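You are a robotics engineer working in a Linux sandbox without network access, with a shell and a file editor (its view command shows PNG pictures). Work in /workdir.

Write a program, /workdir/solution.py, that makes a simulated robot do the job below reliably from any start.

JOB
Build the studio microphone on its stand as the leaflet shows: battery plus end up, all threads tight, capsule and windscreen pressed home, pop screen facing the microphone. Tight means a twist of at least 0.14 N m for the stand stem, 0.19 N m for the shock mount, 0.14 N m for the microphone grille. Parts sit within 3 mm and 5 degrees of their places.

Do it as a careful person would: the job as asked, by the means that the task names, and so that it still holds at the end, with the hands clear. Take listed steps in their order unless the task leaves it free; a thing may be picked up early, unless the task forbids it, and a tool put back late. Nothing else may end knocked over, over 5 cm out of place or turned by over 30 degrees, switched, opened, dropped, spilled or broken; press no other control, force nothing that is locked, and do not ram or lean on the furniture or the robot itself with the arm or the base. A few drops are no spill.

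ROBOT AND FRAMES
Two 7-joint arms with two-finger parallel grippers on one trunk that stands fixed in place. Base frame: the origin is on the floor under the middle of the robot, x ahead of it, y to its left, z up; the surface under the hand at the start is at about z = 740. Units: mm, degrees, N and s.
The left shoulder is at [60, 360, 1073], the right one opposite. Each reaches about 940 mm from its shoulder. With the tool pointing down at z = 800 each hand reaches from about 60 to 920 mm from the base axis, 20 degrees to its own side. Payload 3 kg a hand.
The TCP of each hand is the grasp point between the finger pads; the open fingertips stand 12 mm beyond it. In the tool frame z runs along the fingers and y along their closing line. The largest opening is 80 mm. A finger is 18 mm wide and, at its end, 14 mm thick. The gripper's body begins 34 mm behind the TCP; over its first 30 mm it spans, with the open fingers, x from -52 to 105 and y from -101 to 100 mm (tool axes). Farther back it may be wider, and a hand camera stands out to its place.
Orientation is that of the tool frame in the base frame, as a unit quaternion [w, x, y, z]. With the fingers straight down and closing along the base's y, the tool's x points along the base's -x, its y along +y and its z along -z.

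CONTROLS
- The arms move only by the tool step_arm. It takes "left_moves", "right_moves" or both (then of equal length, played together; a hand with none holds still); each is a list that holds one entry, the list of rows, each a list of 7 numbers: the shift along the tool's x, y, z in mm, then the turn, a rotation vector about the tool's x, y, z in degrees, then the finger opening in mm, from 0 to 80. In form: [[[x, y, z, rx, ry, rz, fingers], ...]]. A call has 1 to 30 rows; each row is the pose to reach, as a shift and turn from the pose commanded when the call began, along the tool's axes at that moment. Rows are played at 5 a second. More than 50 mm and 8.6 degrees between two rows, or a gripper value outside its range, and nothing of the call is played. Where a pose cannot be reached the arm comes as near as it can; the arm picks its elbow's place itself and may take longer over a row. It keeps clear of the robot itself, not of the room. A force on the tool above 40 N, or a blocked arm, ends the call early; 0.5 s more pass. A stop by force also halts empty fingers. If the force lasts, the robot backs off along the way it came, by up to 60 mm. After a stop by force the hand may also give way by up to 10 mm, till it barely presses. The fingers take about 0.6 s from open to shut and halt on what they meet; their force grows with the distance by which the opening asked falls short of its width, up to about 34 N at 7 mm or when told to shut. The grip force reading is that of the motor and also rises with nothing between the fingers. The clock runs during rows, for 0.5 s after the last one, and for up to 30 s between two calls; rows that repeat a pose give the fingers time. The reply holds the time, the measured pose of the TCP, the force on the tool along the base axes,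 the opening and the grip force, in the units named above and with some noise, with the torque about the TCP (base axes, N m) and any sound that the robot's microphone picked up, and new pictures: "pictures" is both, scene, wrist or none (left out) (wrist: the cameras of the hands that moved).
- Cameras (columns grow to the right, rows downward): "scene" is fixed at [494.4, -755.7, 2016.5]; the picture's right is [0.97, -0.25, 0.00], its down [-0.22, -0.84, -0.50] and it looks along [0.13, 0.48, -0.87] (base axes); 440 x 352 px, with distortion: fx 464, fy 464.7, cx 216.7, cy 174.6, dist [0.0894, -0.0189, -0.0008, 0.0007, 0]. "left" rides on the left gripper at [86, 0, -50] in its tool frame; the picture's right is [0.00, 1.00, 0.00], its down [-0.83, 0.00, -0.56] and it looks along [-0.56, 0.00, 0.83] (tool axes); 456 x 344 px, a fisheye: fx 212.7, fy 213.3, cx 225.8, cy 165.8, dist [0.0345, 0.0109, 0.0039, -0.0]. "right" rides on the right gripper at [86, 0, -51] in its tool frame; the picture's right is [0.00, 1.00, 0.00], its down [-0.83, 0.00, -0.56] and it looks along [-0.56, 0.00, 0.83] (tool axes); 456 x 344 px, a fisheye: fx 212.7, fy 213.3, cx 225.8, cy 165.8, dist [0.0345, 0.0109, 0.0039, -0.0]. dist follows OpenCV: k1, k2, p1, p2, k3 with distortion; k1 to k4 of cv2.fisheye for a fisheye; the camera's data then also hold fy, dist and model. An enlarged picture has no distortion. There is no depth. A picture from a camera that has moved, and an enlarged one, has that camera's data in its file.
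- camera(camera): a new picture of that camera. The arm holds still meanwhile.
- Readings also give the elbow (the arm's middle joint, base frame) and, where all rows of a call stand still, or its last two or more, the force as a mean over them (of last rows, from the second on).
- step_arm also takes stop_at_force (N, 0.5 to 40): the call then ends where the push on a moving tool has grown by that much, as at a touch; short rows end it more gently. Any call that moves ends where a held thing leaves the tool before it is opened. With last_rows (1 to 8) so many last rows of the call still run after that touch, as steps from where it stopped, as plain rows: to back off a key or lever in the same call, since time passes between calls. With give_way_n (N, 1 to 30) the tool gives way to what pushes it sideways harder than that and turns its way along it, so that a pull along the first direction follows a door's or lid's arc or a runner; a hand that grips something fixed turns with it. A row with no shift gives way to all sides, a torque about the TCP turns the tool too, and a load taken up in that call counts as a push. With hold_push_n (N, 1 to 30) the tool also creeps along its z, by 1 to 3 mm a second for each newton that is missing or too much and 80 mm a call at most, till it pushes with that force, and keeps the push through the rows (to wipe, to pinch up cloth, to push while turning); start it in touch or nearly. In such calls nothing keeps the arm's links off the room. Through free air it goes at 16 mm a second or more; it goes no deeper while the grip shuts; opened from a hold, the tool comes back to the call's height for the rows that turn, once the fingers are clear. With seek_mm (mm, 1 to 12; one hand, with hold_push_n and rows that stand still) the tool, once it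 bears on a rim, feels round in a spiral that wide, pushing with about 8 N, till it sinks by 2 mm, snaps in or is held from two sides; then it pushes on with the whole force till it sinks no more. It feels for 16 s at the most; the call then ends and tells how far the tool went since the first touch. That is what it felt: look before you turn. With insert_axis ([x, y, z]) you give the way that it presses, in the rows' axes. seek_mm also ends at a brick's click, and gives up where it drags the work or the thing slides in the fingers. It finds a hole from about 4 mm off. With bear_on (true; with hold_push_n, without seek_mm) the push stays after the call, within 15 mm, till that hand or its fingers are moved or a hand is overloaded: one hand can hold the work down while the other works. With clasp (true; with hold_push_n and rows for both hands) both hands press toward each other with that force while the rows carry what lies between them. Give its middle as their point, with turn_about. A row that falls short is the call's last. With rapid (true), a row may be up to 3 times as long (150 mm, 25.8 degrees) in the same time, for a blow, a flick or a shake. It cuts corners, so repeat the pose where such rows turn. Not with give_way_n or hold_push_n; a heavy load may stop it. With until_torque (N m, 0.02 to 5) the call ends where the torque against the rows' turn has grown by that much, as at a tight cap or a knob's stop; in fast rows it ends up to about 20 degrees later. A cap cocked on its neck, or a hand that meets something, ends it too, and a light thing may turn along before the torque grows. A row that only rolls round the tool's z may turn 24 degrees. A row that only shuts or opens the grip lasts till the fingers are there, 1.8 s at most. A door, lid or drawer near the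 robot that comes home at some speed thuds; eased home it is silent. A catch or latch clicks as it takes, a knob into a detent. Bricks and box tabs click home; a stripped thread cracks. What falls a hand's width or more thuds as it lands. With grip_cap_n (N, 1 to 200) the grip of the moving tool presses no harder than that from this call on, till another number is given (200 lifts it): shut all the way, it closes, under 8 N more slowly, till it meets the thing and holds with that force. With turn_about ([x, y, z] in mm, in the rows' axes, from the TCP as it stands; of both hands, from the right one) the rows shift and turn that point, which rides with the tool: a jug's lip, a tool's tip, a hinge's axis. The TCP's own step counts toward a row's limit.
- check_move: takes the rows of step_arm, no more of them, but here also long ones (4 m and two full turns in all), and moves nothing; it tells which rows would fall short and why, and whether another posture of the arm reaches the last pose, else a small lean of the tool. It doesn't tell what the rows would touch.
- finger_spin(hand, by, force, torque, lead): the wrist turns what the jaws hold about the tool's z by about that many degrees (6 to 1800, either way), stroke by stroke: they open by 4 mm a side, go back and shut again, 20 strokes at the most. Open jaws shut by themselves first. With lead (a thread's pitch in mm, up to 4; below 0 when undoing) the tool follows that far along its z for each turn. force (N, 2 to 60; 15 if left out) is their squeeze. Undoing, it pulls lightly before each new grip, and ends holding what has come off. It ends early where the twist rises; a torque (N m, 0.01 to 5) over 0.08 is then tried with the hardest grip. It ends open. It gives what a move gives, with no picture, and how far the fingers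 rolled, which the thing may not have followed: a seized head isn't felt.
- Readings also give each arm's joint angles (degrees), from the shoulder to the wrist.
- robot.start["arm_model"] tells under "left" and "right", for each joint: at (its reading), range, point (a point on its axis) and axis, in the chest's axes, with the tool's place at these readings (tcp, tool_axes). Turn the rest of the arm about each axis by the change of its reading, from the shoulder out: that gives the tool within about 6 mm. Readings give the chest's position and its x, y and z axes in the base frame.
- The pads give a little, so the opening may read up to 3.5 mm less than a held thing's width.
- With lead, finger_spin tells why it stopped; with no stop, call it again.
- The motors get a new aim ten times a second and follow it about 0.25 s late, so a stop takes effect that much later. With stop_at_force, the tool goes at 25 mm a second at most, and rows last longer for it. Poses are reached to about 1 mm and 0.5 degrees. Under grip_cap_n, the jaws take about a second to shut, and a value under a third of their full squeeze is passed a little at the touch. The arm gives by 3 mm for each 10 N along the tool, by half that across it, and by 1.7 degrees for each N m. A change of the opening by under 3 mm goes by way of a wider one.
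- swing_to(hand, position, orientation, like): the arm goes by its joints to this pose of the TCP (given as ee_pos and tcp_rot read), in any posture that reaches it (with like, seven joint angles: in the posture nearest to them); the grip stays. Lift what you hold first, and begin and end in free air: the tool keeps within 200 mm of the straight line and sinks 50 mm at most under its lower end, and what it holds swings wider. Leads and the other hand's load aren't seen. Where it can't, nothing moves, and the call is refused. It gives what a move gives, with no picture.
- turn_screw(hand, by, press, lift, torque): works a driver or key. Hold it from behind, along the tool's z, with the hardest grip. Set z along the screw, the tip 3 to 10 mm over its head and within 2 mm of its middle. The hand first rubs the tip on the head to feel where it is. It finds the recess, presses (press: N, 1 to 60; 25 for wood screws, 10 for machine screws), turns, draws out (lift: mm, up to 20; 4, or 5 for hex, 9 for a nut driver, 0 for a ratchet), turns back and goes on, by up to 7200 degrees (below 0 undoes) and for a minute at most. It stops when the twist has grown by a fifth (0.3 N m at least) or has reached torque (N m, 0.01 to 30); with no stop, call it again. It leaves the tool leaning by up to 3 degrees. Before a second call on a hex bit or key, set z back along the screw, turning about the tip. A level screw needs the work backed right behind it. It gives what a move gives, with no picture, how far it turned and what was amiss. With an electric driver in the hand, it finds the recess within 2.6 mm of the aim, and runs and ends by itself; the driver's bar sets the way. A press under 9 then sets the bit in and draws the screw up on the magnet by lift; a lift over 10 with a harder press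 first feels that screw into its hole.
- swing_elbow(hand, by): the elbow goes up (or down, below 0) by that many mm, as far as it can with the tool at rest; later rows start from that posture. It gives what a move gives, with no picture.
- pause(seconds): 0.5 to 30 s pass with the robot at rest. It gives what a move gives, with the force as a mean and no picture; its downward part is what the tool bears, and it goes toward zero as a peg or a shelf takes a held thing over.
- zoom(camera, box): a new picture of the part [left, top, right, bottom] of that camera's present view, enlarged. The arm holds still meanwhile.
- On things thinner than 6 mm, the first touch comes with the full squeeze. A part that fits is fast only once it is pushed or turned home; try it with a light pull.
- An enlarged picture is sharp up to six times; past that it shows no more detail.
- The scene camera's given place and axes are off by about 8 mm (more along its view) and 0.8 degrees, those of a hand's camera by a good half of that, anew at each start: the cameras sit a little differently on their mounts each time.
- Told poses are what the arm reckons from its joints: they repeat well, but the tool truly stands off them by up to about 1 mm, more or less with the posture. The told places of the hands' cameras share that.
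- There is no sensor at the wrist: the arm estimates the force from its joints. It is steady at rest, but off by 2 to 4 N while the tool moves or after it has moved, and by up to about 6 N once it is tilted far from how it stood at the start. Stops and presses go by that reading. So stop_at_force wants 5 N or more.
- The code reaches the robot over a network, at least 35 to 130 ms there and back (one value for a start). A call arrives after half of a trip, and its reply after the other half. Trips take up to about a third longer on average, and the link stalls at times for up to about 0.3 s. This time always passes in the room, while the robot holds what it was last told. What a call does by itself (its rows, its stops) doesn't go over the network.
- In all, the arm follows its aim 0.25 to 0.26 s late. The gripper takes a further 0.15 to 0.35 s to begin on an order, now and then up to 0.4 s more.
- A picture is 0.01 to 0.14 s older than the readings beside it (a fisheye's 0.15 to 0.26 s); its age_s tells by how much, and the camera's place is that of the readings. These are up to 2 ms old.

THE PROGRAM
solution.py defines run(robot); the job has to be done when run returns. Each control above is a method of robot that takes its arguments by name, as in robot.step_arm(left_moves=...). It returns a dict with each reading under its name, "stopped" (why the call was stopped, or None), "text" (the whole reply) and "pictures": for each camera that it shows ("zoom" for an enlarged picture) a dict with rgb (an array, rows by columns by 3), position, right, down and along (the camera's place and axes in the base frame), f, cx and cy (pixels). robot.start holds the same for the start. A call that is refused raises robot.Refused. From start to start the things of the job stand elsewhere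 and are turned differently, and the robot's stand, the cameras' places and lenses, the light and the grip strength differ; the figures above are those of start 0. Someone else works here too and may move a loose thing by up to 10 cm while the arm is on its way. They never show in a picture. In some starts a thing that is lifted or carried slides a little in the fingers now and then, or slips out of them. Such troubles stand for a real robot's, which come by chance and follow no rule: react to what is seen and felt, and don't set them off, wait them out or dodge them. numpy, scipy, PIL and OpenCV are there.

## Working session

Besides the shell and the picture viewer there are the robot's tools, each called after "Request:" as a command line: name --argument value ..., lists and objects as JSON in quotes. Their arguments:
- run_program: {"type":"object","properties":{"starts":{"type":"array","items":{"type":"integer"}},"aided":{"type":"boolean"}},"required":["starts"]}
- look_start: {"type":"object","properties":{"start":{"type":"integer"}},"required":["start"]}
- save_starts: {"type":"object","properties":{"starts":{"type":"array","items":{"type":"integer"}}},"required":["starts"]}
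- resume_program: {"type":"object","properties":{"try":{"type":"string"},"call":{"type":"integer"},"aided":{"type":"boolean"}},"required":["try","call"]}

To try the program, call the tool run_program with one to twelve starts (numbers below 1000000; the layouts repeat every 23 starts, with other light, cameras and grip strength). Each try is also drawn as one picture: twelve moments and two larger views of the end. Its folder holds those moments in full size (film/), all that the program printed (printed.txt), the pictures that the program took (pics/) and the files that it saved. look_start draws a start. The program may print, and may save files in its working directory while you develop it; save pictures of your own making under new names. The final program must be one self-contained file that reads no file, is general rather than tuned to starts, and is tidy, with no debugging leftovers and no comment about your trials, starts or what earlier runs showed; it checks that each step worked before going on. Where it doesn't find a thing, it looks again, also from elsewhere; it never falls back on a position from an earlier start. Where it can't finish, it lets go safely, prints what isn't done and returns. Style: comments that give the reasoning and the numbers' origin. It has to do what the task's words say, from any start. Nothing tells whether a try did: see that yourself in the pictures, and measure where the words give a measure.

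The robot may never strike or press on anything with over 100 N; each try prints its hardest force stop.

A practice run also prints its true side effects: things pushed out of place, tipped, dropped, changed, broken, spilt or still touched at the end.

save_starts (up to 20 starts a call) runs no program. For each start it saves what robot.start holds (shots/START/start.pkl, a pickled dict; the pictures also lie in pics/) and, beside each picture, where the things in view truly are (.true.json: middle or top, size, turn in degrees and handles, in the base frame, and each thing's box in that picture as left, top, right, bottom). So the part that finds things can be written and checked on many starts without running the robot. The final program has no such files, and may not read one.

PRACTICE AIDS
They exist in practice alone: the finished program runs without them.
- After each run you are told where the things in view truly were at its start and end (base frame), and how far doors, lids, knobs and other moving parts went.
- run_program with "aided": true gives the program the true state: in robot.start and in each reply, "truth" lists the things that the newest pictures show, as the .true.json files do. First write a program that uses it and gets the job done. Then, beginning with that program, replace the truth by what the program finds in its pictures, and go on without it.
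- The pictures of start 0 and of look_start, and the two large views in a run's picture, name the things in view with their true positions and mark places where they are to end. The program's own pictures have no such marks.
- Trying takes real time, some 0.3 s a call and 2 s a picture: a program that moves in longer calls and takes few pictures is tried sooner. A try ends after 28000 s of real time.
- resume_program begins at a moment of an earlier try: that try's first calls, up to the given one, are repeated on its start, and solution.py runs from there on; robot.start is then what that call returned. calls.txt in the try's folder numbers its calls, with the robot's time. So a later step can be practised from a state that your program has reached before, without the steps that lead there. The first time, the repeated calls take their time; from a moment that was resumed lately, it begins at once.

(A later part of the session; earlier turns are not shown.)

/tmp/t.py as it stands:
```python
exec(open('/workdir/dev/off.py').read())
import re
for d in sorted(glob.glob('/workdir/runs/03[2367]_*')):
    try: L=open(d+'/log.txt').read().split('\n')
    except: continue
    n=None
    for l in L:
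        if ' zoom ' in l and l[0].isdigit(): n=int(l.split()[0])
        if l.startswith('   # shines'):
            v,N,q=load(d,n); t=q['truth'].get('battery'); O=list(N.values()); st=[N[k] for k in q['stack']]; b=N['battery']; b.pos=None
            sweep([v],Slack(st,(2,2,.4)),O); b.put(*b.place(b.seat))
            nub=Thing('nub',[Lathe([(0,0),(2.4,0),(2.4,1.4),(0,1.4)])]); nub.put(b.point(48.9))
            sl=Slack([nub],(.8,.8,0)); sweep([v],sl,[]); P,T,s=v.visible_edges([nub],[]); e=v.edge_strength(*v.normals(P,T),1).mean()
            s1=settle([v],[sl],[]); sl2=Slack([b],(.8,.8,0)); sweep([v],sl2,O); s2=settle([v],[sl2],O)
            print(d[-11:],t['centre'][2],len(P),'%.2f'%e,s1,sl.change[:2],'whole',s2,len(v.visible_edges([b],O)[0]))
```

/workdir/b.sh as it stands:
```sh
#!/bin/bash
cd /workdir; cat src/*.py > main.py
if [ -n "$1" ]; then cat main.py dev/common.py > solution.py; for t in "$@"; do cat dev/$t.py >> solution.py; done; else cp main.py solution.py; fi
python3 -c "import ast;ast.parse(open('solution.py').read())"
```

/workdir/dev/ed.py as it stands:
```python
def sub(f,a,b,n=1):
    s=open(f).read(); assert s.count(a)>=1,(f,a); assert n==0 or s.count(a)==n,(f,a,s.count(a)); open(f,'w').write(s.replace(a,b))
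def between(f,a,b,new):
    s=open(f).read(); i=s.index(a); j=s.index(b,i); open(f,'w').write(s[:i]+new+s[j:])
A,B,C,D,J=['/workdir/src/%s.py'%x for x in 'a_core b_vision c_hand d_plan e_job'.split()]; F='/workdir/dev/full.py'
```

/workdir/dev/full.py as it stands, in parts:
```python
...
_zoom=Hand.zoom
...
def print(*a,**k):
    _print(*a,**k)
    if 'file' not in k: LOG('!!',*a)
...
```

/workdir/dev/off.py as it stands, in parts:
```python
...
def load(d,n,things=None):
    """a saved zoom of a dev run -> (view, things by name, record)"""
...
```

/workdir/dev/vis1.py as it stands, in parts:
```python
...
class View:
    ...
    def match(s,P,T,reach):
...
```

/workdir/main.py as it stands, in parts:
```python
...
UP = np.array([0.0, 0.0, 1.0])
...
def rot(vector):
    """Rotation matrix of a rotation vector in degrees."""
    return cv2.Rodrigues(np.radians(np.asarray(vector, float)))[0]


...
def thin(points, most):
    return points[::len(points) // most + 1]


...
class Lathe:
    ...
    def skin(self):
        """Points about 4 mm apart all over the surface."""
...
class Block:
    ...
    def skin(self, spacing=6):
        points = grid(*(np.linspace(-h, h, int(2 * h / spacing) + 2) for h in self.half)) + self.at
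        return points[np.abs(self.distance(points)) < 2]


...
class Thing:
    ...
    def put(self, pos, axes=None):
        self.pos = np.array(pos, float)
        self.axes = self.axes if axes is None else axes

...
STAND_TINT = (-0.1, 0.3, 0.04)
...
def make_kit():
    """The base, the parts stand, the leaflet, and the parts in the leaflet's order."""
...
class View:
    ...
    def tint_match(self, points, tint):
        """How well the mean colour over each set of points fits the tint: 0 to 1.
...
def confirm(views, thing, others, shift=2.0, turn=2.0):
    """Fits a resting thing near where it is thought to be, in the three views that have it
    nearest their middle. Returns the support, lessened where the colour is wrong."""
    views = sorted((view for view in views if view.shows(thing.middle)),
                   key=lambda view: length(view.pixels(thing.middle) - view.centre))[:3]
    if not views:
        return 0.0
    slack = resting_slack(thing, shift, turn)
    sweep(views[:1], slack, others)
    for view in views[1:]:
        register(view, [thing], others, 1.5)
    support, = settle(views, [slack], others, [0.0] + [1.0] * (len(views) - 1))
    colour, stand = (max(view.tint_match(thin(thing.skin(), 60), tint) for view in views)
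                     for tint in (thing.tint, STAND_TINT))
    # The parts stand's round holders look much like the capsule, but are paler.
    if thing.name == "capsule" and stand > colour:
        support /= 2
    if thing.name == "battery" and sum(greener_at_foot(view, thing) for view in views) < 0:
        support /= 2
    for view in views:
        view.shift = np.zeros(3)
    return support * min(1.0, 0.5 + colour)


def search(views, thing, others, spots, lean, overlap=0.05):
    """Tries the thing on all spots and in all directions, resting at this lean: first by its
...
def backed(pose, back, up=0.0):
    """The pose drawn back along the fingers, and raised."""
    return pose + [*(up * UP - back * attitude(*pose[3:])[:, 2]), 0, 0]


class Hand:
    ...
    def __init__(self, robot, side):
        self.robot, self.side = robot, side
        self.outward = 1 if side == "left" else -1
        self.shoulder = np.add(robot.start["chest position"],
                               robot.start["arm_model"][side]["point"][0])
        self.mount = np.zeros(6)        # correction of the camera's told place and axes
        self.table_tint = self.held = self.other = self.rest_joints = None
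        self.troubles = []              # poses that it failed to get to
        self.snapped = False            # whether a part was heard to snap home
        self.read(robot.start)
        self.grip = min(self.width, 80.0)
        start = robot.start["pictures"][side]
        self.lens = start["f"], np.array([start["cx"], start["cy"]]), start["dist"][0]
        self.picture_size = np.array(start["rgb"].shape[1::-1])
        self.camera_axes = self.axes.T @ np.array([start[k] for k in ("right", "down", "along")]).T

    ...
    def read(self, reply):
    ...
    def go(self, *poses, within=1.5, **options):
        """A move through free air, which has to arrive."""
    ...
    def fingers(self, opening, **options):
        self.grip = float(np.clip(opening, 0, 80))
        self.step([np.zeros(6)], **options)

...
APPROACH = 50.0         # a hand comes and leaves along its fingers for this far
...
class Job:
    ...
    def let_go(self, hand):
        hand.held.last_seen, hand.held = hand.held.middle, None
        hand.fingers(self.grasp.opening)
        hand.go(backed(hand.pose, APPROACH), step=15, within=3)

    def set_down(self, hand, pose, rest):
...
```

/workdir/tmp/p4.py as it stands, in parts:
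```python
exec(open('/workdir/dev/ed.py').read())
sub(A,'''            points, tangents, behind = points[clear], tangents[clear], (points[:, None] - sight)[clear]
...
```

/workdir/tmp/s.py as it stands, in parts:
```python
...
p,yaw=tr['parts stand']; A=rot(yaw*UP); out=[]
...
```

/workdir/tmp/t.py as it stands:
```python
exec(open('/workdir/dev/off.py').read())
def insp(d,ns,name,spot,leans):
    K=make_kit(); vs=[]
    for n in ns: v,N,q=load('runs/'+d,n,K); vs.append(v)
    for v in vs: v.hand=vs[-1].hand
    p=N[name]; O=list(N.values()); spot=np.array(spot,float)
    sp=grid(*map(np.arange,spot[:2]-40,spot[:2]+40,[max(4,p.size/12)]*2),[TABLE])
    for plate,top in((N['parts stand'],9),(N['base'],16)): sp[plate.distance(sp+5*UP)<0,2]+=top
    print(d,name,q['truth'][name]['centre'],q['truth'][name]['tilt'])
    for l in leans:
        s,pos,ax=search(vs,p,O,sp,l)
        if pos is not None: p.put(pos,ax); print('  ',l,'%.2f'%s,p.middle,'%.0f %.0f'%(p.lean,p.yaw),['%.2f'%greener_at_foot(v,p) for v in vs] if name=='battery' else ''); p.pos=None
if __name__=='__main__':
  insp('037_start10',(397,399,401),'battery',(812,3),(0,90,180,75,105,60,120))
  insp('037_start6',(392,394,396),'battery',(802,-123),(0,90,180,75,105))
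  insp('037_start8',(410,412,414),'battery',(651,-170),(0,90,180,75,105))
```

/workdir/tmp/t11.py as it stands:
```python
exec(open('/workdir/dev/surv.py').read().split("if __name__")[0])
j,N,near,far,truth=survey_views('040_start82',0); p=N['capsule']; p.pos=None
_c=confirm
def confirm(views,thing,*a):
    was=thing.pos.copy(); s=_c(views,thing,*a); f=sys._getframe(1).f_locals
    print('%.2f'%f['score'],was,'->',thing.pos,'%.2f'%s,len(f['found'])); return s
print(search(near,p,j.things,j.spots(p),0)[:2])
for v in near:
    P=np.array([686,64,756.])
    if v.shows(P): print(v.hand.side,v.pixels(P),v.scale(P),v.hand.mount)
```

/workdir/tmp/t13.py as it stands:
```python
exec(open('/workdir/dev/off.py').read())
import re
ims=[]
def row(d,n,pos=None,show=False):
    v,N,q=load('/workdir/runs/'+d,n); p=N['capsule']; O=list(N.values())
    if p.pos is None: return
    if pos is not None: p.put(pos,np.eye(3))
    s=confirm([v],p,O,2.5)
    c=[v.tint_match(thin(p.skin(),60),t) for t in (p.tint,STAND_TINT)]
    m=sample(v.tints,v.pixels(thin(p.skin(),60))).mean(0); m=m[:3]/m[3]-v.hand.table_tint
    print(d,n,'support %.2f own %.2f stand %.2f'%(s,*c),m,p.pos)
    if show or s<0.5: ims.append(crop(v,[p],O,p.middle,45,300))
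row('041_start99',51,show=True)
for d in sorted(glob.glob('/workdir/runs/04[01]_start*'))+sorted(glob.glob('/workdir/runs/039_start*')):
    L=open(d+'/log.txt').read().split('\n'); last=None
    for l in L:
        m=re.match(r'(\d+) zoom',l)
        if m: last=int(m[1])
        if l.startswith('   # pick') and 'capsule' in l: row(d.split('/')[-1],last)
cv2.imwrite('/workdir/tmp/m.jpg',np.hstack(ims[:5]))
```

View /workdir/tmp/m.jpg

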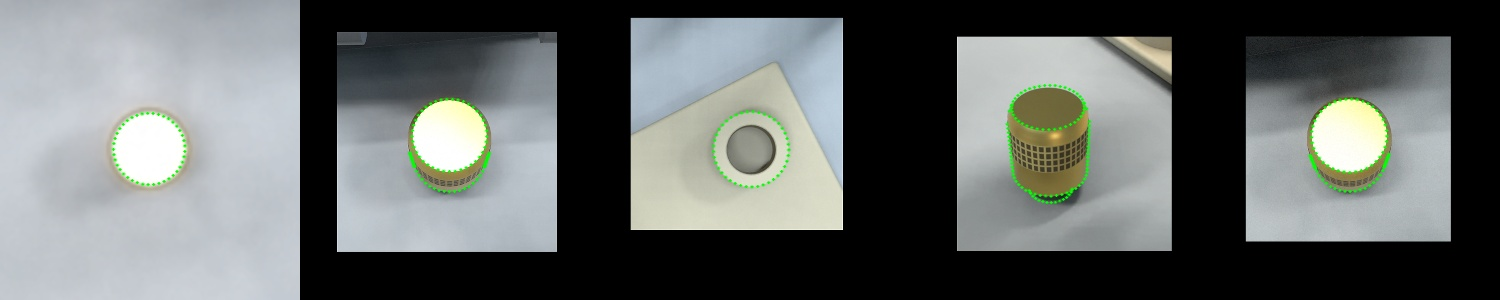

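```bash
cd /workdir && cat > tmp/p5.py <<'EOF'
exec(open('/workdir/dev/ed.py').read())
sub(B,'''    colour, stand = (max(view.tint_match(thin(thing.skin(), 60), tint) for view in views)
                     for tint in (thing.tint, STAND_TINT))
    # The parts stand's round holders look much like the capsule, but are paler.
    if thing.name == "capsule" and stand > colour:
''','''    colour, stand = ([view.tint_match(thin(thing.skin(), 60), tint) for view in views]
                     for tint in (thing.tint, STAND_TINT))
    # The parts stand's round holders look much like the capsule, but are paler. One view can't
    # tell, since the capsule's top shines white from straight above.
    if thing.name == "capsule" and len(views) > 1 and sum(stand) > sum(colour):
''')
sub(B,"min(1.0, 0.5 + colour)","min(1.0, 0.5 + max(colour))")
sub(J,'''        hand.fingers(self.grasp.opening)
        hand.go(backed(hand.pose, APPROACH), step=15, within=3)
''','''        hand.fingers(self.grasp.opening)
        hand.go(backed(hand.pose, APPROACH), step=15, within=10)
''')
EOF
python3 tmp/p5.py && ./b.sh full && python3 tmp/t11.py | head -9; python3 tmp/t13.py | head -4; cat > tmp/t14.py <<'EOF'
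exec(open('/workdir/dev/off.py').read())
import re
for d in sorted(glob.glob('/workdir/runs/0[34][0-9]_start*')):
    try: L=open(d+'/log.txt').read().split('\n')
    except OSError: continue
    z=[]
    for l in L:
        m=re.match(r'(\d+) zoom',l)
        if m: z.append(int(m[1]))
        if l.startswith('   # inspect capsule') and 'middle' in l:
            K=make_kit()
            try: vs=[load(d,n,K)[0] for n in z[-3:]]
            except Exception as e: print(d,e); continue
            O=[*K[:3],*K[3]]; p=K[3][6]
            mid=np.array(re.search(r'middle \[(.*?)\]',l)[1].split(),float); lean,yaw=map(float,re.search(r'lean (\S+) yaw (\S+)',l).groups())
            ax=rot(yaw*UP)@rot([0,lean,0]); p.put(mid-16*ax[:,2],ax)
            s=confirm(vs,p,O)
            print(d.split('/')[-1],'%.2f'%s,[['%.2f'%v.tint_match(thin(p.skin(),60),t) for v in vs] for t in (p.tint,STAND_TINT)],mid,lean,l[l.index('true'):][:32])
EOF
python3 tmp/t14.py
```

```text
1.50 [682.  64. 740.] -> [680.49  64.72 739.95] 0.57 12
0.89 [ 674. -168.  749.] -> [ 674.89 -169.95  749.04] 0.29 12
0.81 [ 746. -252.  749.] -> [ 743.83 -255.29  749.05] 0.76 12
0.67 [706. 376. 740.] -> [708.64 378.44 740.04] 0.54 12
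0.64 [ 658. -236.  749.] -> [ 658.72 -235.9   749.02] 0.23 12
0.52 [ 702. -300.  749.] -> [ 701.67 -299.79  748.97] 0.59 12
0.46 [ 710. -524.  740.] -> [ 713.02 -525.03  740.08] 0.20 12
0.43 [ 750. -180.  749.] -> [ 750.   -186.08  748.99] 0.55 12
(np.float64(0.5744421906693712), array([680.49,  64.72, 739.95]))
041_start99 51 support 0.49 own 0.09 stand 0.79 [0.1  0.18 0.02] [874.96  -2.5  740.06]
040_start72 388 support 0.77 own 0.47 stand 0.02 [-1.11  0.64  0.17] [820.85 -97.03 739.1 ]
040_start76 431 support 0.82 own 0.50 stand 0.49 [-0.06  0.54  0.12] [874.69  -3.11 739.95]
040_start77 52 support 0.79 own 0.45 stand 0.85 [-0.14  0.4   0.09] [841.34 -29.95 739.89]
037_start10 0.74 [['0.80', '0.64', '0.88'], ['0.18', '0.08', '0.07']] [640.59 -31.14 750.88] 90.0 true [640.0, -30.0, 752.0] z740.
037_start6 0.74 [['0.98', '0.97', '0.83'], ['0.10', '0.19', '0.29']] [596.8    7.45 752.03] 89.0 true [597.0, 8.0, 752.0] z736.0 
038_start5 0.80 [['0.96', '0.87', '0.68'], ['0.06', '0.03', '0.17']] [ 610.36 -346.04  751.3 ] 90.0 true [609.0, -346.0, 752.0] z736
039_start8 0.77 [['0.98', '0.58', '0.52'], ['0.20', '0.07', '0.06']] [582.06   9.96 751.48] 90.0 true [582.0, 10.0, 752.0] z738.0
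039_start8 0.77 [['1.00', '0.87', '0.59'], ['0.11', '0.34', '0.09']] [604.15 114.34 751.43] 90.0 true [606.0, 116.0, 751.0] z738.
040_start82 0.52 [['0.61', '0.72', '0.75'], ['0.63', '0.60', '0.38']] [ 759.08 -192.19  764.02] 48.0 true [686.0, 64.0, 756.0] z740.0
```

```bash
cd /workdir && ./b.sh && cmp main.py solution.py && grep -c "" solution.py && grep -n "open(\|pickle\|truth\|LOG\|imwrite" solution.py; tail -12 solution.py; cp -r src old/src_v9
```

```text
1919
        for hand in self.hands:
            self.persist(self.park, hand)


def run(robot):
    job = Job(robot)
    try:
        job.build()
    except (Setback, robot.Refused):
        with contextlib.suppress(Setback, robot.Refused):
            job.withdraw()
        print("not done:", ", ".join(part.name for part in job.parts if part not in job.stack))
```

Request:
run_program --starts '[118,119,120,121,123,124,125,127]'

```text
start 118: the program ran to its end; ended at 943 s after 477 calls; force stops 0; side effects: none; picture: runs/042_start118/film.png
truly, at the start (base frame, mm): microphone body middle [641.0, -184.0, 797.0], turned -54.0 degrees; name cube middle [677.0, 485.0, 755.0], turned -125.0 degrees; green battery middle [773.0, -95.0, 765.0], turned 138.0 degrees; orange channel ring middle [713.0, 297.0, 744.0], turned 57.0 degrees; square post middle [863.0, -236.0, 819.0], turned -84.0 degrees; pop screen middle [839.0, -297.0, 824.0], turned -84.0 degrees; stand stem middle [705.0, 203.0, 765.0], turned 135.0 degrees; shock mount middle [639.0, -8.0, 765.0], turned -41.0 degrees; microphone capsule middle [821.0, -96.0, 756.0], turned -172.0 degrees; microphone grille middle [911.0, 130.0, 765.0], turned -137.0 degrees; red windscreen middle [789.0, 417.0, 767.0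], turned -143.0 degrees; microphone parts stand middle [825.0, -234.0, 764.0], turned -84.0 degrees; microphone stand base middle [790.0, 75.0, 760.0], turned -90.0 degrees; brass collar middle [730.0, -465.0, 749.0], turned -90.0 degrees; clear tube middle [830.0, -425.0, 815.0], turned -90.0 degrees
truly, at the end (base frame, mm): microphone body middle [791.0, 100.0, 875.0], turned -61.0 degrees; name cube middle [791.0, 100.0, 865.0], turned -179.0 degrees; green battery middle [791.0, 100.0, 898.0], turned 116.0 degrees; orange channel ring middle [791.0, 100.0, 920.0], turned -1.0 degrees; square post middle [790.0, 25.0, 826.0], turned 0.0 degrees; pop screen middle [790.0, 25.0, 931.0], turned -91.0 degrees; stand stem middle [791.0, 100.0, 786.0], turned 90.0 degrees; shock mount middle [791.0, 100.0, 825.0], turned -47.0 degrees; microphone capsule middle [791.0, 100.0, 941.0], turned -164.0 degrees; microphone grille middle [791.0, 100.0, 950.0], turned -29.0 degrees; red windscreen middle [791.0, 100.0, 965.0], turned 172.0 degrees
in place: stem
in place: shock mount
in place: body
in place: name cube
in place: battery
in place: ring
in place: capsule
in place: grille
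in place: windscreen
in place: post
in place: pop screen

start 119: the program ran to its end; ended at 936 s after 482 calls; force stops 0; side effects: none; picture: runs/042_start119/film.png
truly, at the start (base frame, mm): microphone body middle [853.0, -37.0, 797.0], turned -61.0 degrees; name cube middle [735.0, 361.0, 755.0], turned 131.0 degrees; green battery middle [803.0, -251.0, 765.0], turned 161.0 degrees; orange channel ring middle [597.0, 276.0, 744.0], turned -91.0 degrees; square post middle [710.0, -217.0, 819.0], turned -74.0 degrees; pop screen middle [697.0, -281.0, 824.0], turned -74.0 degrees; stand stem middle [604.0, -66.0, 765.0], turned -107.0 degrees; shock mount middle [833.0, 227.0, 765.0], turned 117.0 degrees; microphone capsule middle [659.0, -198.0, 765.0], turned -166.0 degrees; microphone grille middle [746.0, 461.0, 765.0], turned -12.0 degrees; red windscreen middle [605.0, 65.0, 767.0], turned -136.0 degrees; clear tube middle [780.0, -425.0, 815.0], turned -90.0 degrees; microphone parts stand middle [672.0, -222.0, 764.0], turned -74.0 degrees; brass collar middle [680.0, -465.0, 749.0], turned -90.0 degrees; microphone stand base middle [740.0, 75.0, 760.0], turned -90.0 degrees; striped drum middle [785.0, -515.0, 799.0], turned -90.0 degrees
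truly, at the end (base frame, mm): microphone body middle [740.0, 100.0, 875.0], turned -53.0 degrees; name cube middle [740.0, 100.0, 865.0], turned 90.0 degrees; green battery middle [740.0, 99.0, 898.0], turned 49.0 degrees; orange channel ring middle [740.0, 99.0, 920.0], turned -133.0 degrees; square post middle [740.0, 25.0, 826.0], turned 0.0 degrees; pop screen middle [740.0, 25.0, 931.0], turned -90.0 degrees; stand stem middle [740.0, 100.0, 786.0], turned -108.0 degrees; shock mount middle [740.0, 100.0, 825.0], turned 87.0 degrees; microphone capsule middle [740.0, 100.0, 941.0], turned -124.0 degrees; microphone grille middle [740.0, 100.0, 950.0], turned -134.0 degrees; red windscreen middle [740.0, 100.0, 965.0], turned -142.0 degrees; top bush middle [680.0, -565.0, 748.0], turned -90.0 degrees; brass collar middle [680.0, -465.0, 749.0], turned -90.0 degrees
in place: stem
in place: shock mount
in place: body
in place: name cube
in place: battery
in place: ring
in place: capsule
in place: grille
in place: windscreen
in place: post
in place: pop screen

start 120: the program ran to its end; ended at 1040 s after 506 calls; force stops 0; side effects: none; picture: runs/042_start120/film.png
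truly, at the start (base frame, mm): microphone body middle [810.0, -303.0, 806.0], turned -73.0 degrees; name cube middle [747.0, 323.0, 755.0], turned -76.0 degrees; green battery middle [591.0, -198.0, 765.0], turned 44.0 degrees; orange channel ring middle [856.0, 292.0, 744.0], turned 72.0 degrees; square post middle [849.0, -338.0, 819.0], turned -90.0 degrees; pop screen middle [819.0, -396.0, 824.0], turned -90.0 degrees; stand stem middle [773.0, 139.0, 765.0], turned 132.0 degrees; shock mount middle [699.0, 159.0, 765.0], turned -169.0 degrees; microphone capsule middle [670.0, -386.0, 756.0], turned 170.0 degrees; microphone grille middle [602.0, 337.0, 765.0], turned 2.0 degrees; red windscreen middle [845.0, 163.0, 767.0], turned -100.0 degrees; clear tube middle [780.0, -525.0, 815.0], turned -90.0 degrees; microphone parts stand middle [811.0, -331.0, 764.0], turned -90.0 degrees; microphone stand base middle [740.0, -25.0, 760.0], turned -90.0 degrees; brass collar middle [680.0, -565.0, 749.0], turned -90.0 degrees; striped drum middle [785.0, -615.0, 799.0], turned -90.0 degrees
truly, at the end (base frame, mm): microphone body middle [740.0, 0.0, 875.0], turned 51.0 degrees; name cube middle [740.0, 0.0, 865.0], turned -89.0 degrees; green battery middle [741.0, 0.0, 898.0], turned 48.0 degrees; orange channel ring middle [741.0, 0.0, 920.0], turned 65.0 degrees; square post middle [740.0, -75.0, 826.0], turned 0.0 degrees; pop screen middle [740.0, -75.0, 931.0], turned -90.0 degrees; stand stem middle [740.0, 0.0, 786.0], turned 107.0 degrees; shock mount middle [740.0, 0.0, 825.0], turned 173.0 degrees; microphone capsule middle [740.0, 0.0, 941.0], turned -100.0 degrees; microphone grille middle [740.0, 0.0, 950.0], turned -96.0 degrees; red windscreen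 middle [740.0, 0.0, 965.0], turned -122.0 degrees; brass collar middle [680.0, -565.0, 749.0], turned -90.0 degrees
in place: stem
in place: shock mount
in place: body
setback: the name cube slipped out of the fingers
in place: name cube
in place: battery
in place: ring
in place: capsule
in place: grille
in place: windscreen
in place: post
in place: pop screen

start 121: the program ran to its end; ended at 1020 s after 503 calls; force stops 0; side effects: none; picture: runs/042_start121/film.png
truly, at the start (base frame, mm): microphone body middle [611.0, -44.0, 797.0], turned -98.0 degrees; name cube middle [624.0, 155.0, 755.0], turned 93.0 degrees; green battery middle [838.0, -94.0, 765.0], turned -31.0 degrees; orange channel ring middle [753.0, 226.0, 744.0], turned -20.0 degrees; square post middle [782.0, -239.0, 819.0], turned -59.0 degrees; pop screen middle [787.0, -304.0, 824.0], turned -59.0 degrees; stand stem middle [613.0, 251.0, 765.0], turned 109.0 degrees; shock mount middle [630.0, 364.0, 765.0], turned -168.0 degrees; microphone capsule middle [628.0, 11.0, 756.0], turned -54.0 degrees; microphone grille middle [737.0, 293.0, 765.0], turned -104.0 degrees; red windscreen middle [827.0, 258.0, 767.0], turned 94.0 degrees; microphone parts stand middle [747.0, -253.0, 764.0], turned -59.0 degrees; microphone stand base middle [740.0, -25.0, 760.0], turned -90.0 degrees; clear tube middle [780.0, -525.0, 815.0], turned -90.0 degrees; brass collar middle [680.0, -565.0, 749.0], turned -90.0 degrees
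truly, at the end (base frame, mm): microphone body middle [739.0, 0.0, 875.0], turned -100.0 degrees; name cube middle [739.0, 0.0, 865.0], turned 91.0 degrees; green battery middle [739.0, 0.0, 898.0], turned -4.0 degrees; orange channel ring middle [739.0, 0.0, 920.0], turned -107.0 degrees; square post middle [740.0, -74.0, 826.0], turned 1.0 degrees; pop screen middle [740.0, -74.0, 931.0], turned -89.0 degrees; stand stem middle [739.0, 0.0, 786.0], turned 115.0 degrees; shock mount middle [739.0, 0.0, 825.0], turned 92.0 degrees; microphone capsule middle [739.0, 0.0, 941.0], turned -91.0 degrees; microphone grille middle [739.0, 0.0, 950.0], turned -152.0 degrees; red windscreen middle [739.0, 0.0, 965.0], turned 60.0 degrees; brass collar middle [680.0, -565.0, 749.0], turned -90.0 degrees; top bush middle [680.0, -665.0, 748.0], turned -90.0 degrees
in place: stem
in place: shock mount
in place: body
in place: name cube
in place: battery
setback: the ring is not where it was
in place: ring
in place: capsule
in place: grille
in place: windscreen
in place: post
in place: pop screen

start 123: the program ran to its end; ended at 1149 s after 559 calls; force stops 0; side effects: none; picture: runs/042_start123/film.png
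truly, at the start (base frame, mm): microphone body middle [630.0, -181.0, 797.0], turned -86.0 degrees; name cube middle [634.0, 277.0, 755.0], turned 56.0 degrees; green battery middle [564.0, -418.0, 765.0], turned 126.0 degrees; orange channel ring middle [680.0, 180.0, 744.0], turned -26.0 degrees; square post middle [810.0, -314.0, 819.0], turned -80.0 degrees; pop screen middle [790.0, -376.0, 824.0], turned -80.0 degrees; stand stem middle [728.0, 307.0, 765.0], turned 35.0 degrees; shock mount middle [640.0, 370.0, 765.0], turned -86.0 degrees; microphone capsule middle [841.0, -29.0, 756.0], turned -63.0 degrees; microphone grille middle [813.0, 278.0, 765.0], turned 159.0 degrees; red windscreen middle [605.0, -42.0, 767.0], turned 68.0 degrees; microphone parts stand middle [772.0, -314.0, 764.0], turned -80.0 degrees; clear tube middle [780.0, -525.0, 815.0], turned -90.0 degrees; brass collar middle [680.0, -565.0, 749.0], turned -90.0 degrees; microphone stand base middle [740.0, -25.0, 760.0], turned -90.0 degrees; striped drum middle [785.0, -615.0, 799.0], turned -90.0 degrees
truly, at the end (base frame, mm): microphone body middle [739.0, 0.0, 875.0], turned -82.0 degrees; name cube middle [740.0, 0.0, 865.0], turned 90.0 degrees; green battery middle [739.0, 0.0, 898.0], turned -149.0 degrees; orange channel ring middle [740.0, 0.0, 920.0], turned -60.0 degrees; square post middle [740.0, -75.0, 826.0], turned 0.0 degrees; pop screen middle [740.0, -75.0, 931.0], turned -90.0 degrees; stand stem middle [740.0, 0.0, 786.0], turned 1.0 degrees; shock mount middle [740.0, 0.0, 825.0], turned 164.0 degrees; microphone capsule middle [739.0, 0.0, 941.0], turned -120.0 degrees; microphone grille middle [739.0, 0.0, 950.0], turned 126.0 degrees; red windscreen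 middle [739.0, 0.0, 965.0], turned 78.0 degrees; brass collar middle [680.0, -565.0, 749.0], turned -90.0 degrees
in place: stem
in place: shock mount
in place: body
in place: name cube
in place: battery
in place: ring
setback: the capsule slipped out of the fingers
in place: capsule
in place: grille
in place: windscreen
in place: post
in place: pop screen

start 124: the program ran to its end; ended at 971 s after 504 calls; force stops 0; side effects: none; picture: runs/042_start124/film.png
truly, at the start (base frame, mm): microphone body middle [653.0, -294.0, 797.0], turned -71.0 degrees; name cube middle [833.0, 374.0, 755.0], turned 169.0 degrees; green battery middle [902.0, -280.0, 765.0], turned -49.0 degrees; orange channel ring middle [756.0, 164.0, 744.0], turned 31.0 degrees; square post middle [833.0, -179.0, 819.0], turned -98.0 degrees; pop screen middle [795.0, -232.0, 824.0], turned -98.0 degrees; stand stem middle [573.0, -119.0, 765.0], turned 176.0 degrees; shock mount middle [614.0, 107.0, 765.0], turned -52.0 degrees; microphone capsule middle [638.0, -375.0, 756.0], turned 27.0 degrees; microphone grille middle [631.0, 376.0, 765.0], turned 16.0 degrees; red windscreen middle [711.0, 330.0, 767.0], turned -73.0 degrees; microphone stand base middle [740.0, 25.0, 760.0], turned -90.0 degrees; clear tube middle [780.0, -475.0, 815.0], turned -90.0 degrees; brass collar middle [680.0, -515.0, 749.0], turned -90.0 degrees; microphone leaflet middle [1008.0, 137.0, 873.0], turned -87.0 degrees; striped drum middle [785.0, -565.0, 799.0], turned -90.0 degrees
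truly, at the end (base frame, mm): microphone body middle [741.0, 50.0, 875.0], turned -49.0 degrees; name cube middle [740.0, 50.0, 865.0], turned -180.0 degrees; green battery middle [741.0, 50.0, 898.0], turned -12.0 degrees; orange channel ring middle [740.0, 50.0, 920.0], turned 59.0 degrees; square post middle [740.0, -25.0, 826.0], turned 0.0 degrees; pop screen middle [740.0, -25.0, 931.0], turned -90.0 degrees; stand stem middle [740.0, 50.0, 786.0], turned -178.0 degrees; shock mount middle [740.0, 50.0, 825.0], turned -67.0 degrees; microphone capsule middle [741.0, 50.0, 941.0], turned 110.0 degrees; microphone grille middle [741.0, 50.0, 950.0], turned -97.0 degrees; red windscreen middle [741.0, 50.0, 965.0], turned -114.0 degrees; brass collar middle [680.0, -515.0, 749.0], turned -90.0 degrees; top bush middle [680.0, -615.0, 748.0], turned -90.0 degrees
in place: stem
in place: shock mount
in place: body
in place: name cube
in place: battery
in place: ring
in place: capsule
in place: grille
in place: windscreen
in place: post
in place: pop screen

start 125: the program ran to its end; ended at 932 s after 471 calls; force stops 0; side effects: none; picture: runs/042_start125/film.png
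truly, at the start (base frame, mm): microphone body middle [652.0, -377.0, 797.0], turned -166.0 degrees; name cube middle [830.0, 219.0, 755.0], turned -21.0 degrees; green battery middle [868.0, -218.0, 765.0], turned -4.0 degrees; orange channel ring middle [591.0, 241.0, 744.0], turned -85.0 degrees; square post middle [740.0, -196.0, 819.0], turned -90.0 degrees; pop screen middle [710.0, -254.0, 824.0], turned -90.0 degrees; stand stem middle [768.0, 361.0, 765.0], turned -116.0 degrees; shock mount middle [672.0, 369.0, 765.0], turned -133.0 degrees; microphone capsule middle [605.0, -27.0, 756.0], turned -114.0 degrees; microphone grille middle [652.0, 271.0, 765.0], turned -18.0 degrees; red windscreen middle [609.0, 72.0, 767.0], turned -106.0 degrees; clear tube middle [780.0, -425.0, 815.0], turned -90.0 degrees; microphone parts stand middle [702.0, -190.0, 764.0], turned -90.0 degrees; microphone stand base middle [740.0, 75.0, 760.0], turned -90.0 degrees; brass collar middle [680.0, -465.0, 749.0], turned -90.0 degrees; striped drum middle [785.0, -515.0, 799.0], turned -90.0 degrees
truly, at the end (base frame, mm): microphone body middle [739.0, 100.0, 875.0], turned -59.0 degrees; name cube middle [739.0, 100.0, 865.0], turned 0.0 degrees; green battery middle [739.0, 99.0, 898.0], turned 1.0 degrees; orange channel ring middle [739.0, 99.0, 920.0], turned -112.0 degrees; square post middle [740.0, 25.0, 826.0], turned 0.0 degrees; pop screen middle [740.0, 26.0, 931.0], turned -89.0 degrees; stand stem middle [739.0, 100.0, 786.0], turned -156.0 degrees; shock mount middle [739.0, 100.0, 825.0], turned 123.0 degrees; microphone capsule middle [739.0, 100.0, 941.0], turned -106.0 degrees; microphone grille middle [739.0, 100.0, 950.0], turned -54.0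 degrees; red windscreen middle [739.0, 100.0, 965.0], turned -119.0 degrees; top bush middle [680.0, -565.0, 748.0], turned -90.0 degrees; brass collar middle [680.0, -465.0, 749.0], turned -90.0 degrees
in place: stem
in place: shock mount
in place: body
in place: name cube
in place: battery
in place: ring
in place: capsule
in place: grille
in place: windscreen
in place: post
in place: pop screen

start 127: the program ran to its end; ended at 937 s after 480 calls; force stops 0; side effects: none; picture: runs/042_start127/film.png
truly, at the start (base frame, mm): microphone body middle [882.0, -97.0, 797.0], turned -100.0 degrees; name cube middle [645.0, 85.0, 755.0], turned 75.0 degrees; green battery middle [773.0, -103.0, 765.0], turned 170.0 degrees; orange channel ring middle [654.0, 321.0, 744.0], turned -98.0 degrees; square post middle [741.0, -232.0, 819.0], turned -80.0 degrees; pop screen middle [721.0, -294.0, 824.0], turned -80.0 degrees; stand stem middle [845.0, 278.0, 765.0], turned 101.0 degrees; shock mount middle [801.0, 203.0, 765.0], turned -12.0 degrees; microphone capsule middle [678.0, -70.0, 756.0], turned 46.0 degrees; microphone grille middle [743.0, 367.0, 765.0], turned 22.0 degrees; red windscreen middle [718.0, 168.0, 767.0], turned 1.0 degrees; microphone parts stand middle [703.0, -232.0, 764.0], turned -80.0 degrees; microphone stand base middle [790.0, 25.0, 760.0], turned -90.0 degrees
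truly, at the end (base frame, mm): microphone body middle [788.0, 50.0, 875.0], turned -86.0 degrees; name cube middle [789.0, 50.0, 865.0], turned 90.0 degrees; green battery middle [788.0, 50.0, 898.0], turned 168.0 degrees; orange channel ring middle [789.0, 50.0, 920.0], turned -140.0 degrees; square post middle [789.0, -25.0, 826.0], turned 1.0 degrees; pop screen middle [789.0, -25.0, 931.0], turned -90.0 degrees; stand stem middle [789.0, 50.0, 786.0], turned 66.0 degrees; shock mount middle [789.0, 50.0, 825.0], turned -37.0 degrees; microphone capsule middle [788.0, 50.0, 941.0], turned 35.0 degrees; microphone grille middle [788.0, 50.0, 950.0], turned -94.0 degrees; red windscreen middle [788.0, 50.0, 965.0], turned -24.0 degrees
in place: stem
in place: shock mount
in place: body
in place: name cube
in place: battery
in place: ring
in place: capsule
in place: grille
in place: windscreen
in place: post
in place: pop screen
```

View /workdir/runs/042_start120/film.png

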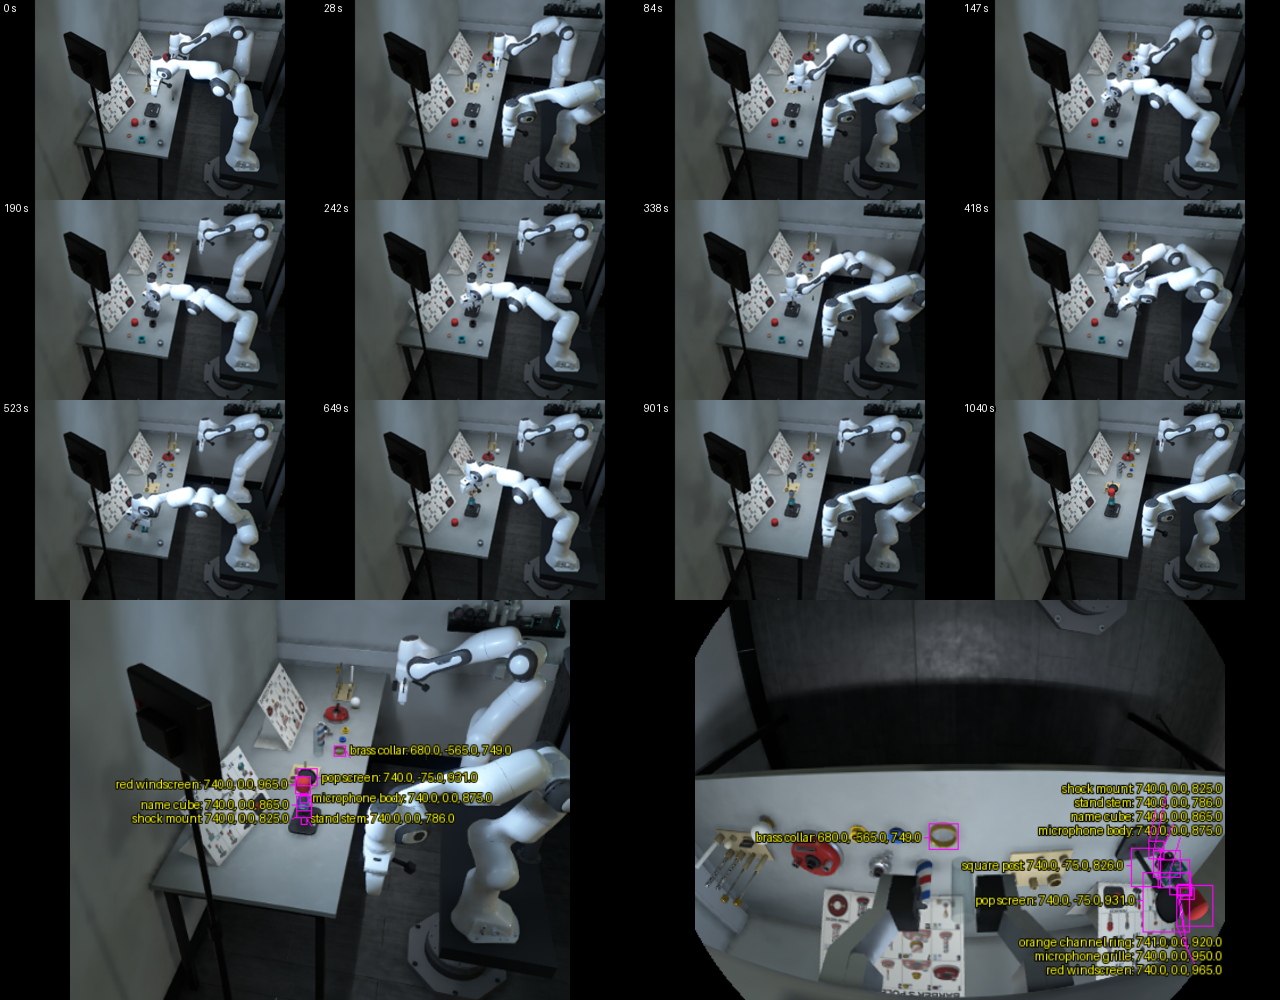

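```bash
cd /workdir; ls runs/042_start120 runs/042_start120/film; ls runs/042_start120/pics | grep png | tr '\n' ' ' | cut -c1-3000; head -5 runs/042_start120/calls.txt; cat dev/mont.py
```

```text
runs/042_start120:
calls.txt
film
film.png
pics
printed.txt
solution.py

runs/042_start120/film:
00_0s.png
01_28s.png
02_84s.png
03_147s.png
04_190s.png
05_242s.png
06_338s.png
07_418s.png
08_523s.png
09_649s.png
10_901s.png
11_1040s.png
000_left.png 000_right.png 000_scene.png 005_zoom.png 007_zoom.png 008_zoom.png 011_zoom.png 012_zoom.png 014_zoom.png 015_zoom.png 019_zoom.png 021_zoom.png 022_zoom.png 025_zoom.png 026_zoom.png 028_zoom.png 029_zoom.png 034_zoom.png 036_zoom.png 039_zoom.png 041_zoom.png 048_zoom.png 050_zoom.png 053_zoom.png 055_zoom.png 062_zoom.png 069_zoom.png 073_zoom.png 074_zoom.png 076_zoom.png 077_zoom.png 083_zoom.png 084_zoom.png 089_zoom.png 123_zoom.png 124_zoom.png 134_zoom.png 135_zoom.png 138_zoom.png 144_zoom.png 148_zoom.png 149_zoom.png 151_zoom.png 152_zoom.png 158_zoom.png 159_zoom.png 163_zoom.png 196_zoom.png 197_zoom.png 206_zoom.png 207_zoom.png 211_zoom.png 213_zoom.png 218_zoom.png 221_zoom.png 222_zoom.png 225_zoom.png 226_zoom.png 231_zoom.png 232_zoom.png 237_zoom.png 239_zoom.png 244_zoom.png 254_zoom.png 256_zoom.png 258_zoom.png 260_zoom.png 264_zoom.png 266_zoom.png 268_zoom.png 270_zoom.png 276_zoom.png 278_zoom.png 281_zoom.png 284_zoom.png 286_zoom.png 291_zoom.png 295_zoom.png 296_zoom.png 298_zoom.png 299_zoom.png 305_zoom.png 306_zoom.png 311_zoom.png 313_zoom.png 319_zoom.png 323_zoom.png 324_zoom.png 326_zoom.png 327_zoom.png 333_zoom.png 334_zoom.png 337_zoom.png 340_zoom.png 342_zoom.png 348_zoom.png 352_zoom.png 353_zoom.png 355_zoom.png 356_zoom.png 361_zoom.png 362_zoom.png 366_zoom.png 368_zoom.png 374_zoom.png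 378_zoom.png 379_zoom.png 381_zoom.png 382_zoom.png 387_zoom.png 388_zoom.png 393_zoom.png 398_zoom.png 401_zoom.png 402_zoom.png 404_zoom.png 405_zoom.png 410_zoom.png 411_zoom.png 417_zoom.png 424_zoom.png 454_zoom.png 469_zoom.png 479_zoom.png 481_zoom.png 486_zoom.png 489_zoom.png 490_zoom.png 492_zoom.png 493_zoom.png 498_zoom.png 499_zoom.png 504_zoom.png 509_zoom.png 511_zoom.png 514_zoom.png 515_zoom.png 517_zoom.png 518_zoom.png 523_zoom.png 524_zoom.png 528_zoom.png 534_zoom.png 538_zoom.png 539_zoom.png 541_zoom.png 542_zoom.png 547_zoom.png 548_zoom.png 551_zoom.png 552_zoom.png 
1 4.6 s step_arm
2 8.0 s step_arm
3 9.8 s step_arm
4 9.9 s zoom
5 11.9 s step_arm
import sys,cv2,numpy as np,os
def mont(files,out,cols=4,scale=1.0,rot=False):
    ims=[]
    for f in files:
        im=cv2.imread(f)
        if rot: im=np.ascontiguousarray(im[::-1,::-1])
        im=cv2.resize(im,None,fx=scale,fy=scale,interpolation=cv2.INTER_CUBIC if scale>=1 else cv2.INTER_AREA)
        cv2.putText(im,os.path.basename(f)[:-4],(3,14),0,0.45,(0,255,255),1)
        ims.append(im)
    h=max(i.shape[0] for i in ims); w=max(i.shape[1] for i in ims)
    rows=(len(ims)+cols-1)//cols
    M=np.zeros((rows*h,cols*w,3),np.uint8)
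    for k,i in enumerate(ims): M[k//cols*h:k//cols*h+i.shape[0],k%cols*w:k%cols*w+i.shape[1]]=i
    cv2.imwrite(out,M)
if __name__=='__main__':
    mont(sys.argv[5:],sys.argv[1],int(sys.argv[2]),float(sys.argv[3]),sys.argv[4]=='r')
```

```bash
cd /workdir && cat > dev/endcheck.py <<'EOF'
"""endcheck.py DIR... : last close-up of the cube, and the look down the bore -> tmp/m.jpg"""
import sys,glob,json,cv2,numpy as np
cols=[]
for d in sys.argv[1:]:
    Z=sorted(glob.glob(d+'/pics/*_zoom.png')); bore=[]
    for f in Z:
        j=json.load(open(f[:-4]+'.json')); j=j.get('camera',j)
        p=np.array(j['position']); a=np.array(j['along'])
        if abs(p[2]-1061)<9 and j['f']>1000 and abs(a[2]+.83)<.02: bore.append(f)
    ims=[]
    for f in (Z[-1],bore[0] if bore else Z[0]):
        im=cv2.imread(f)[::-1,::-1]; im=np.ascontiguousarray((255*(cv2.resize(im,(300,300),interpolation=cv2.INTER_AREA)/255.)**.7).astype(np.uint8))
        cv2.putText(im,d.split('start')[-1]+' '+f[-12:-9],(3,16),0,.55,(0,255,255),1); ims.append(im)
    cols.append(np.vstack(ims))
while len(cols)%4: cols.append(0*cols[0])
cv2.imwrite('/workdir/tmp/m.jpg',np.vstack([np.hstack(cols[i:i+4]) for i in range(0,len(cols),4)]))
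EOF
cat runs/042_start120/pics/319_zoom.json | head -c 600; python3 dev/endcheck.py runs/042_start*
```

```text
{"position": [529.5, -137.3, 868.6], "right": [0.7021, 0.7121, 0.0042], "down": [0.5875, -0.5826, 0.5616], "along": [0.4022, -0.392, -0.8274], "f": 376.4, "cx": 229.7, "cy": 38.4, "age_s": 0.228}
```

View /workdir/tmp/m.jpg

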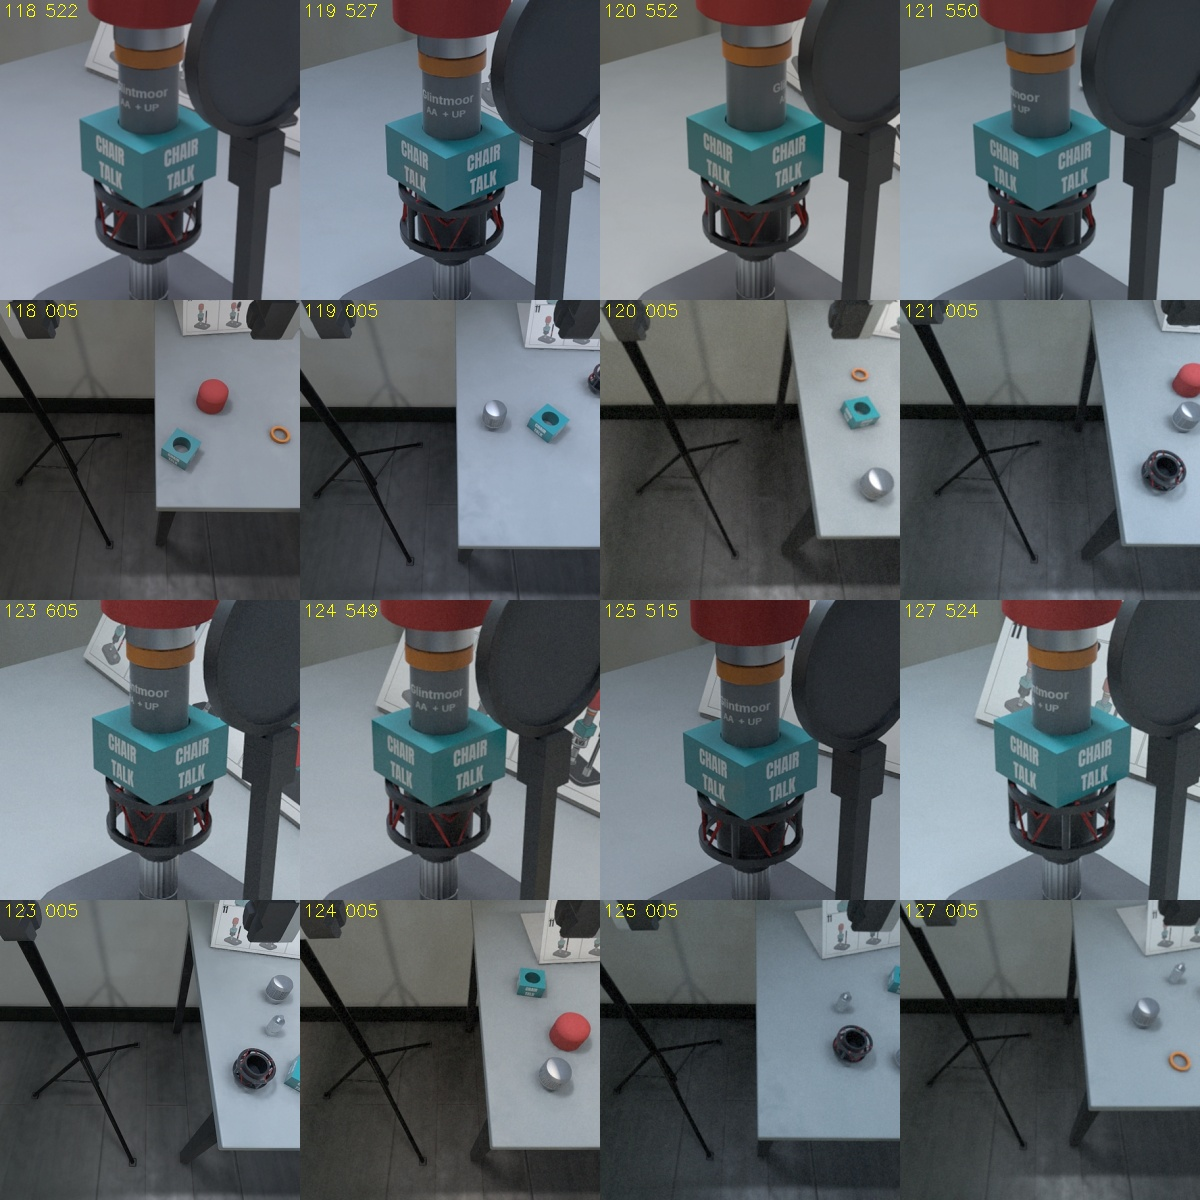

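```bash
cd /workdir && python3 - <<'EOF'
import glob,json
for f in sorted(glob.glob('runs/042_start120/pics/*_zoom.json')):
    j=json.load(open(f))
    if 1040<j['position'][2]<1080 and j['along'][2]<-.8: print(f[-13:-10],j['position'],j['along'],j['f'])
EOF
sed -i "s/ and j\['f'\]>1000 and abs(a\[2\]+.83)<.02/ and j['f']>500 and abs(a[2]+.83)<.02/" dev/endcheck.py && python3 dev/endcheck.py runs/042_start*
```

```text
323 [674.2, 54.6, 1051.0] [0.4356, -0.3561, -0.8266] 577.1
333 [673.4, 54.8, 1046.2] [0.4346, -0.3558, -0.8274] 743.1
337 [740.8, 0.6, 1061.8] [0.278, 0.4845, -0.8294] 676.3
387 [676.6, -55.1, 1043.7] [0.4281, 0.3604, -0.8288] 658.7
401 [674.8, 55.8, 1065.7] [0.4347, -0.358, -0.8263] 516.8
404 [673.9, 54.6, 1051.8] [0.4331, -0.3511, -0.8301] 488.2
410 [673.7, 55.1, 1063.7] [0.4346, -0.3577, -0.8266] 550.3
424 [664.0, 39.7, 1055.2] [0.4961, -0.2595, -0.8285] 505.8
454 [662.9, 40.1, 1066.2] [0.4999, -0.2622, -0.8254] 550.7
469 [663.9, 40.9, 1066.1] [0.5005, -0.2655, -0.8241] 551.5
538 [655.2, -74.5, 1066.7] [0.5621, -0.0002, -0.8271] 550.3
541 [656.6, -75.7, 1049.5] [0.56, 0.0041, -0.8285] 526.3
547 [657.7, -74.9, 1073.6] [0.5563, -0.0014, -0.831] 445.3
```

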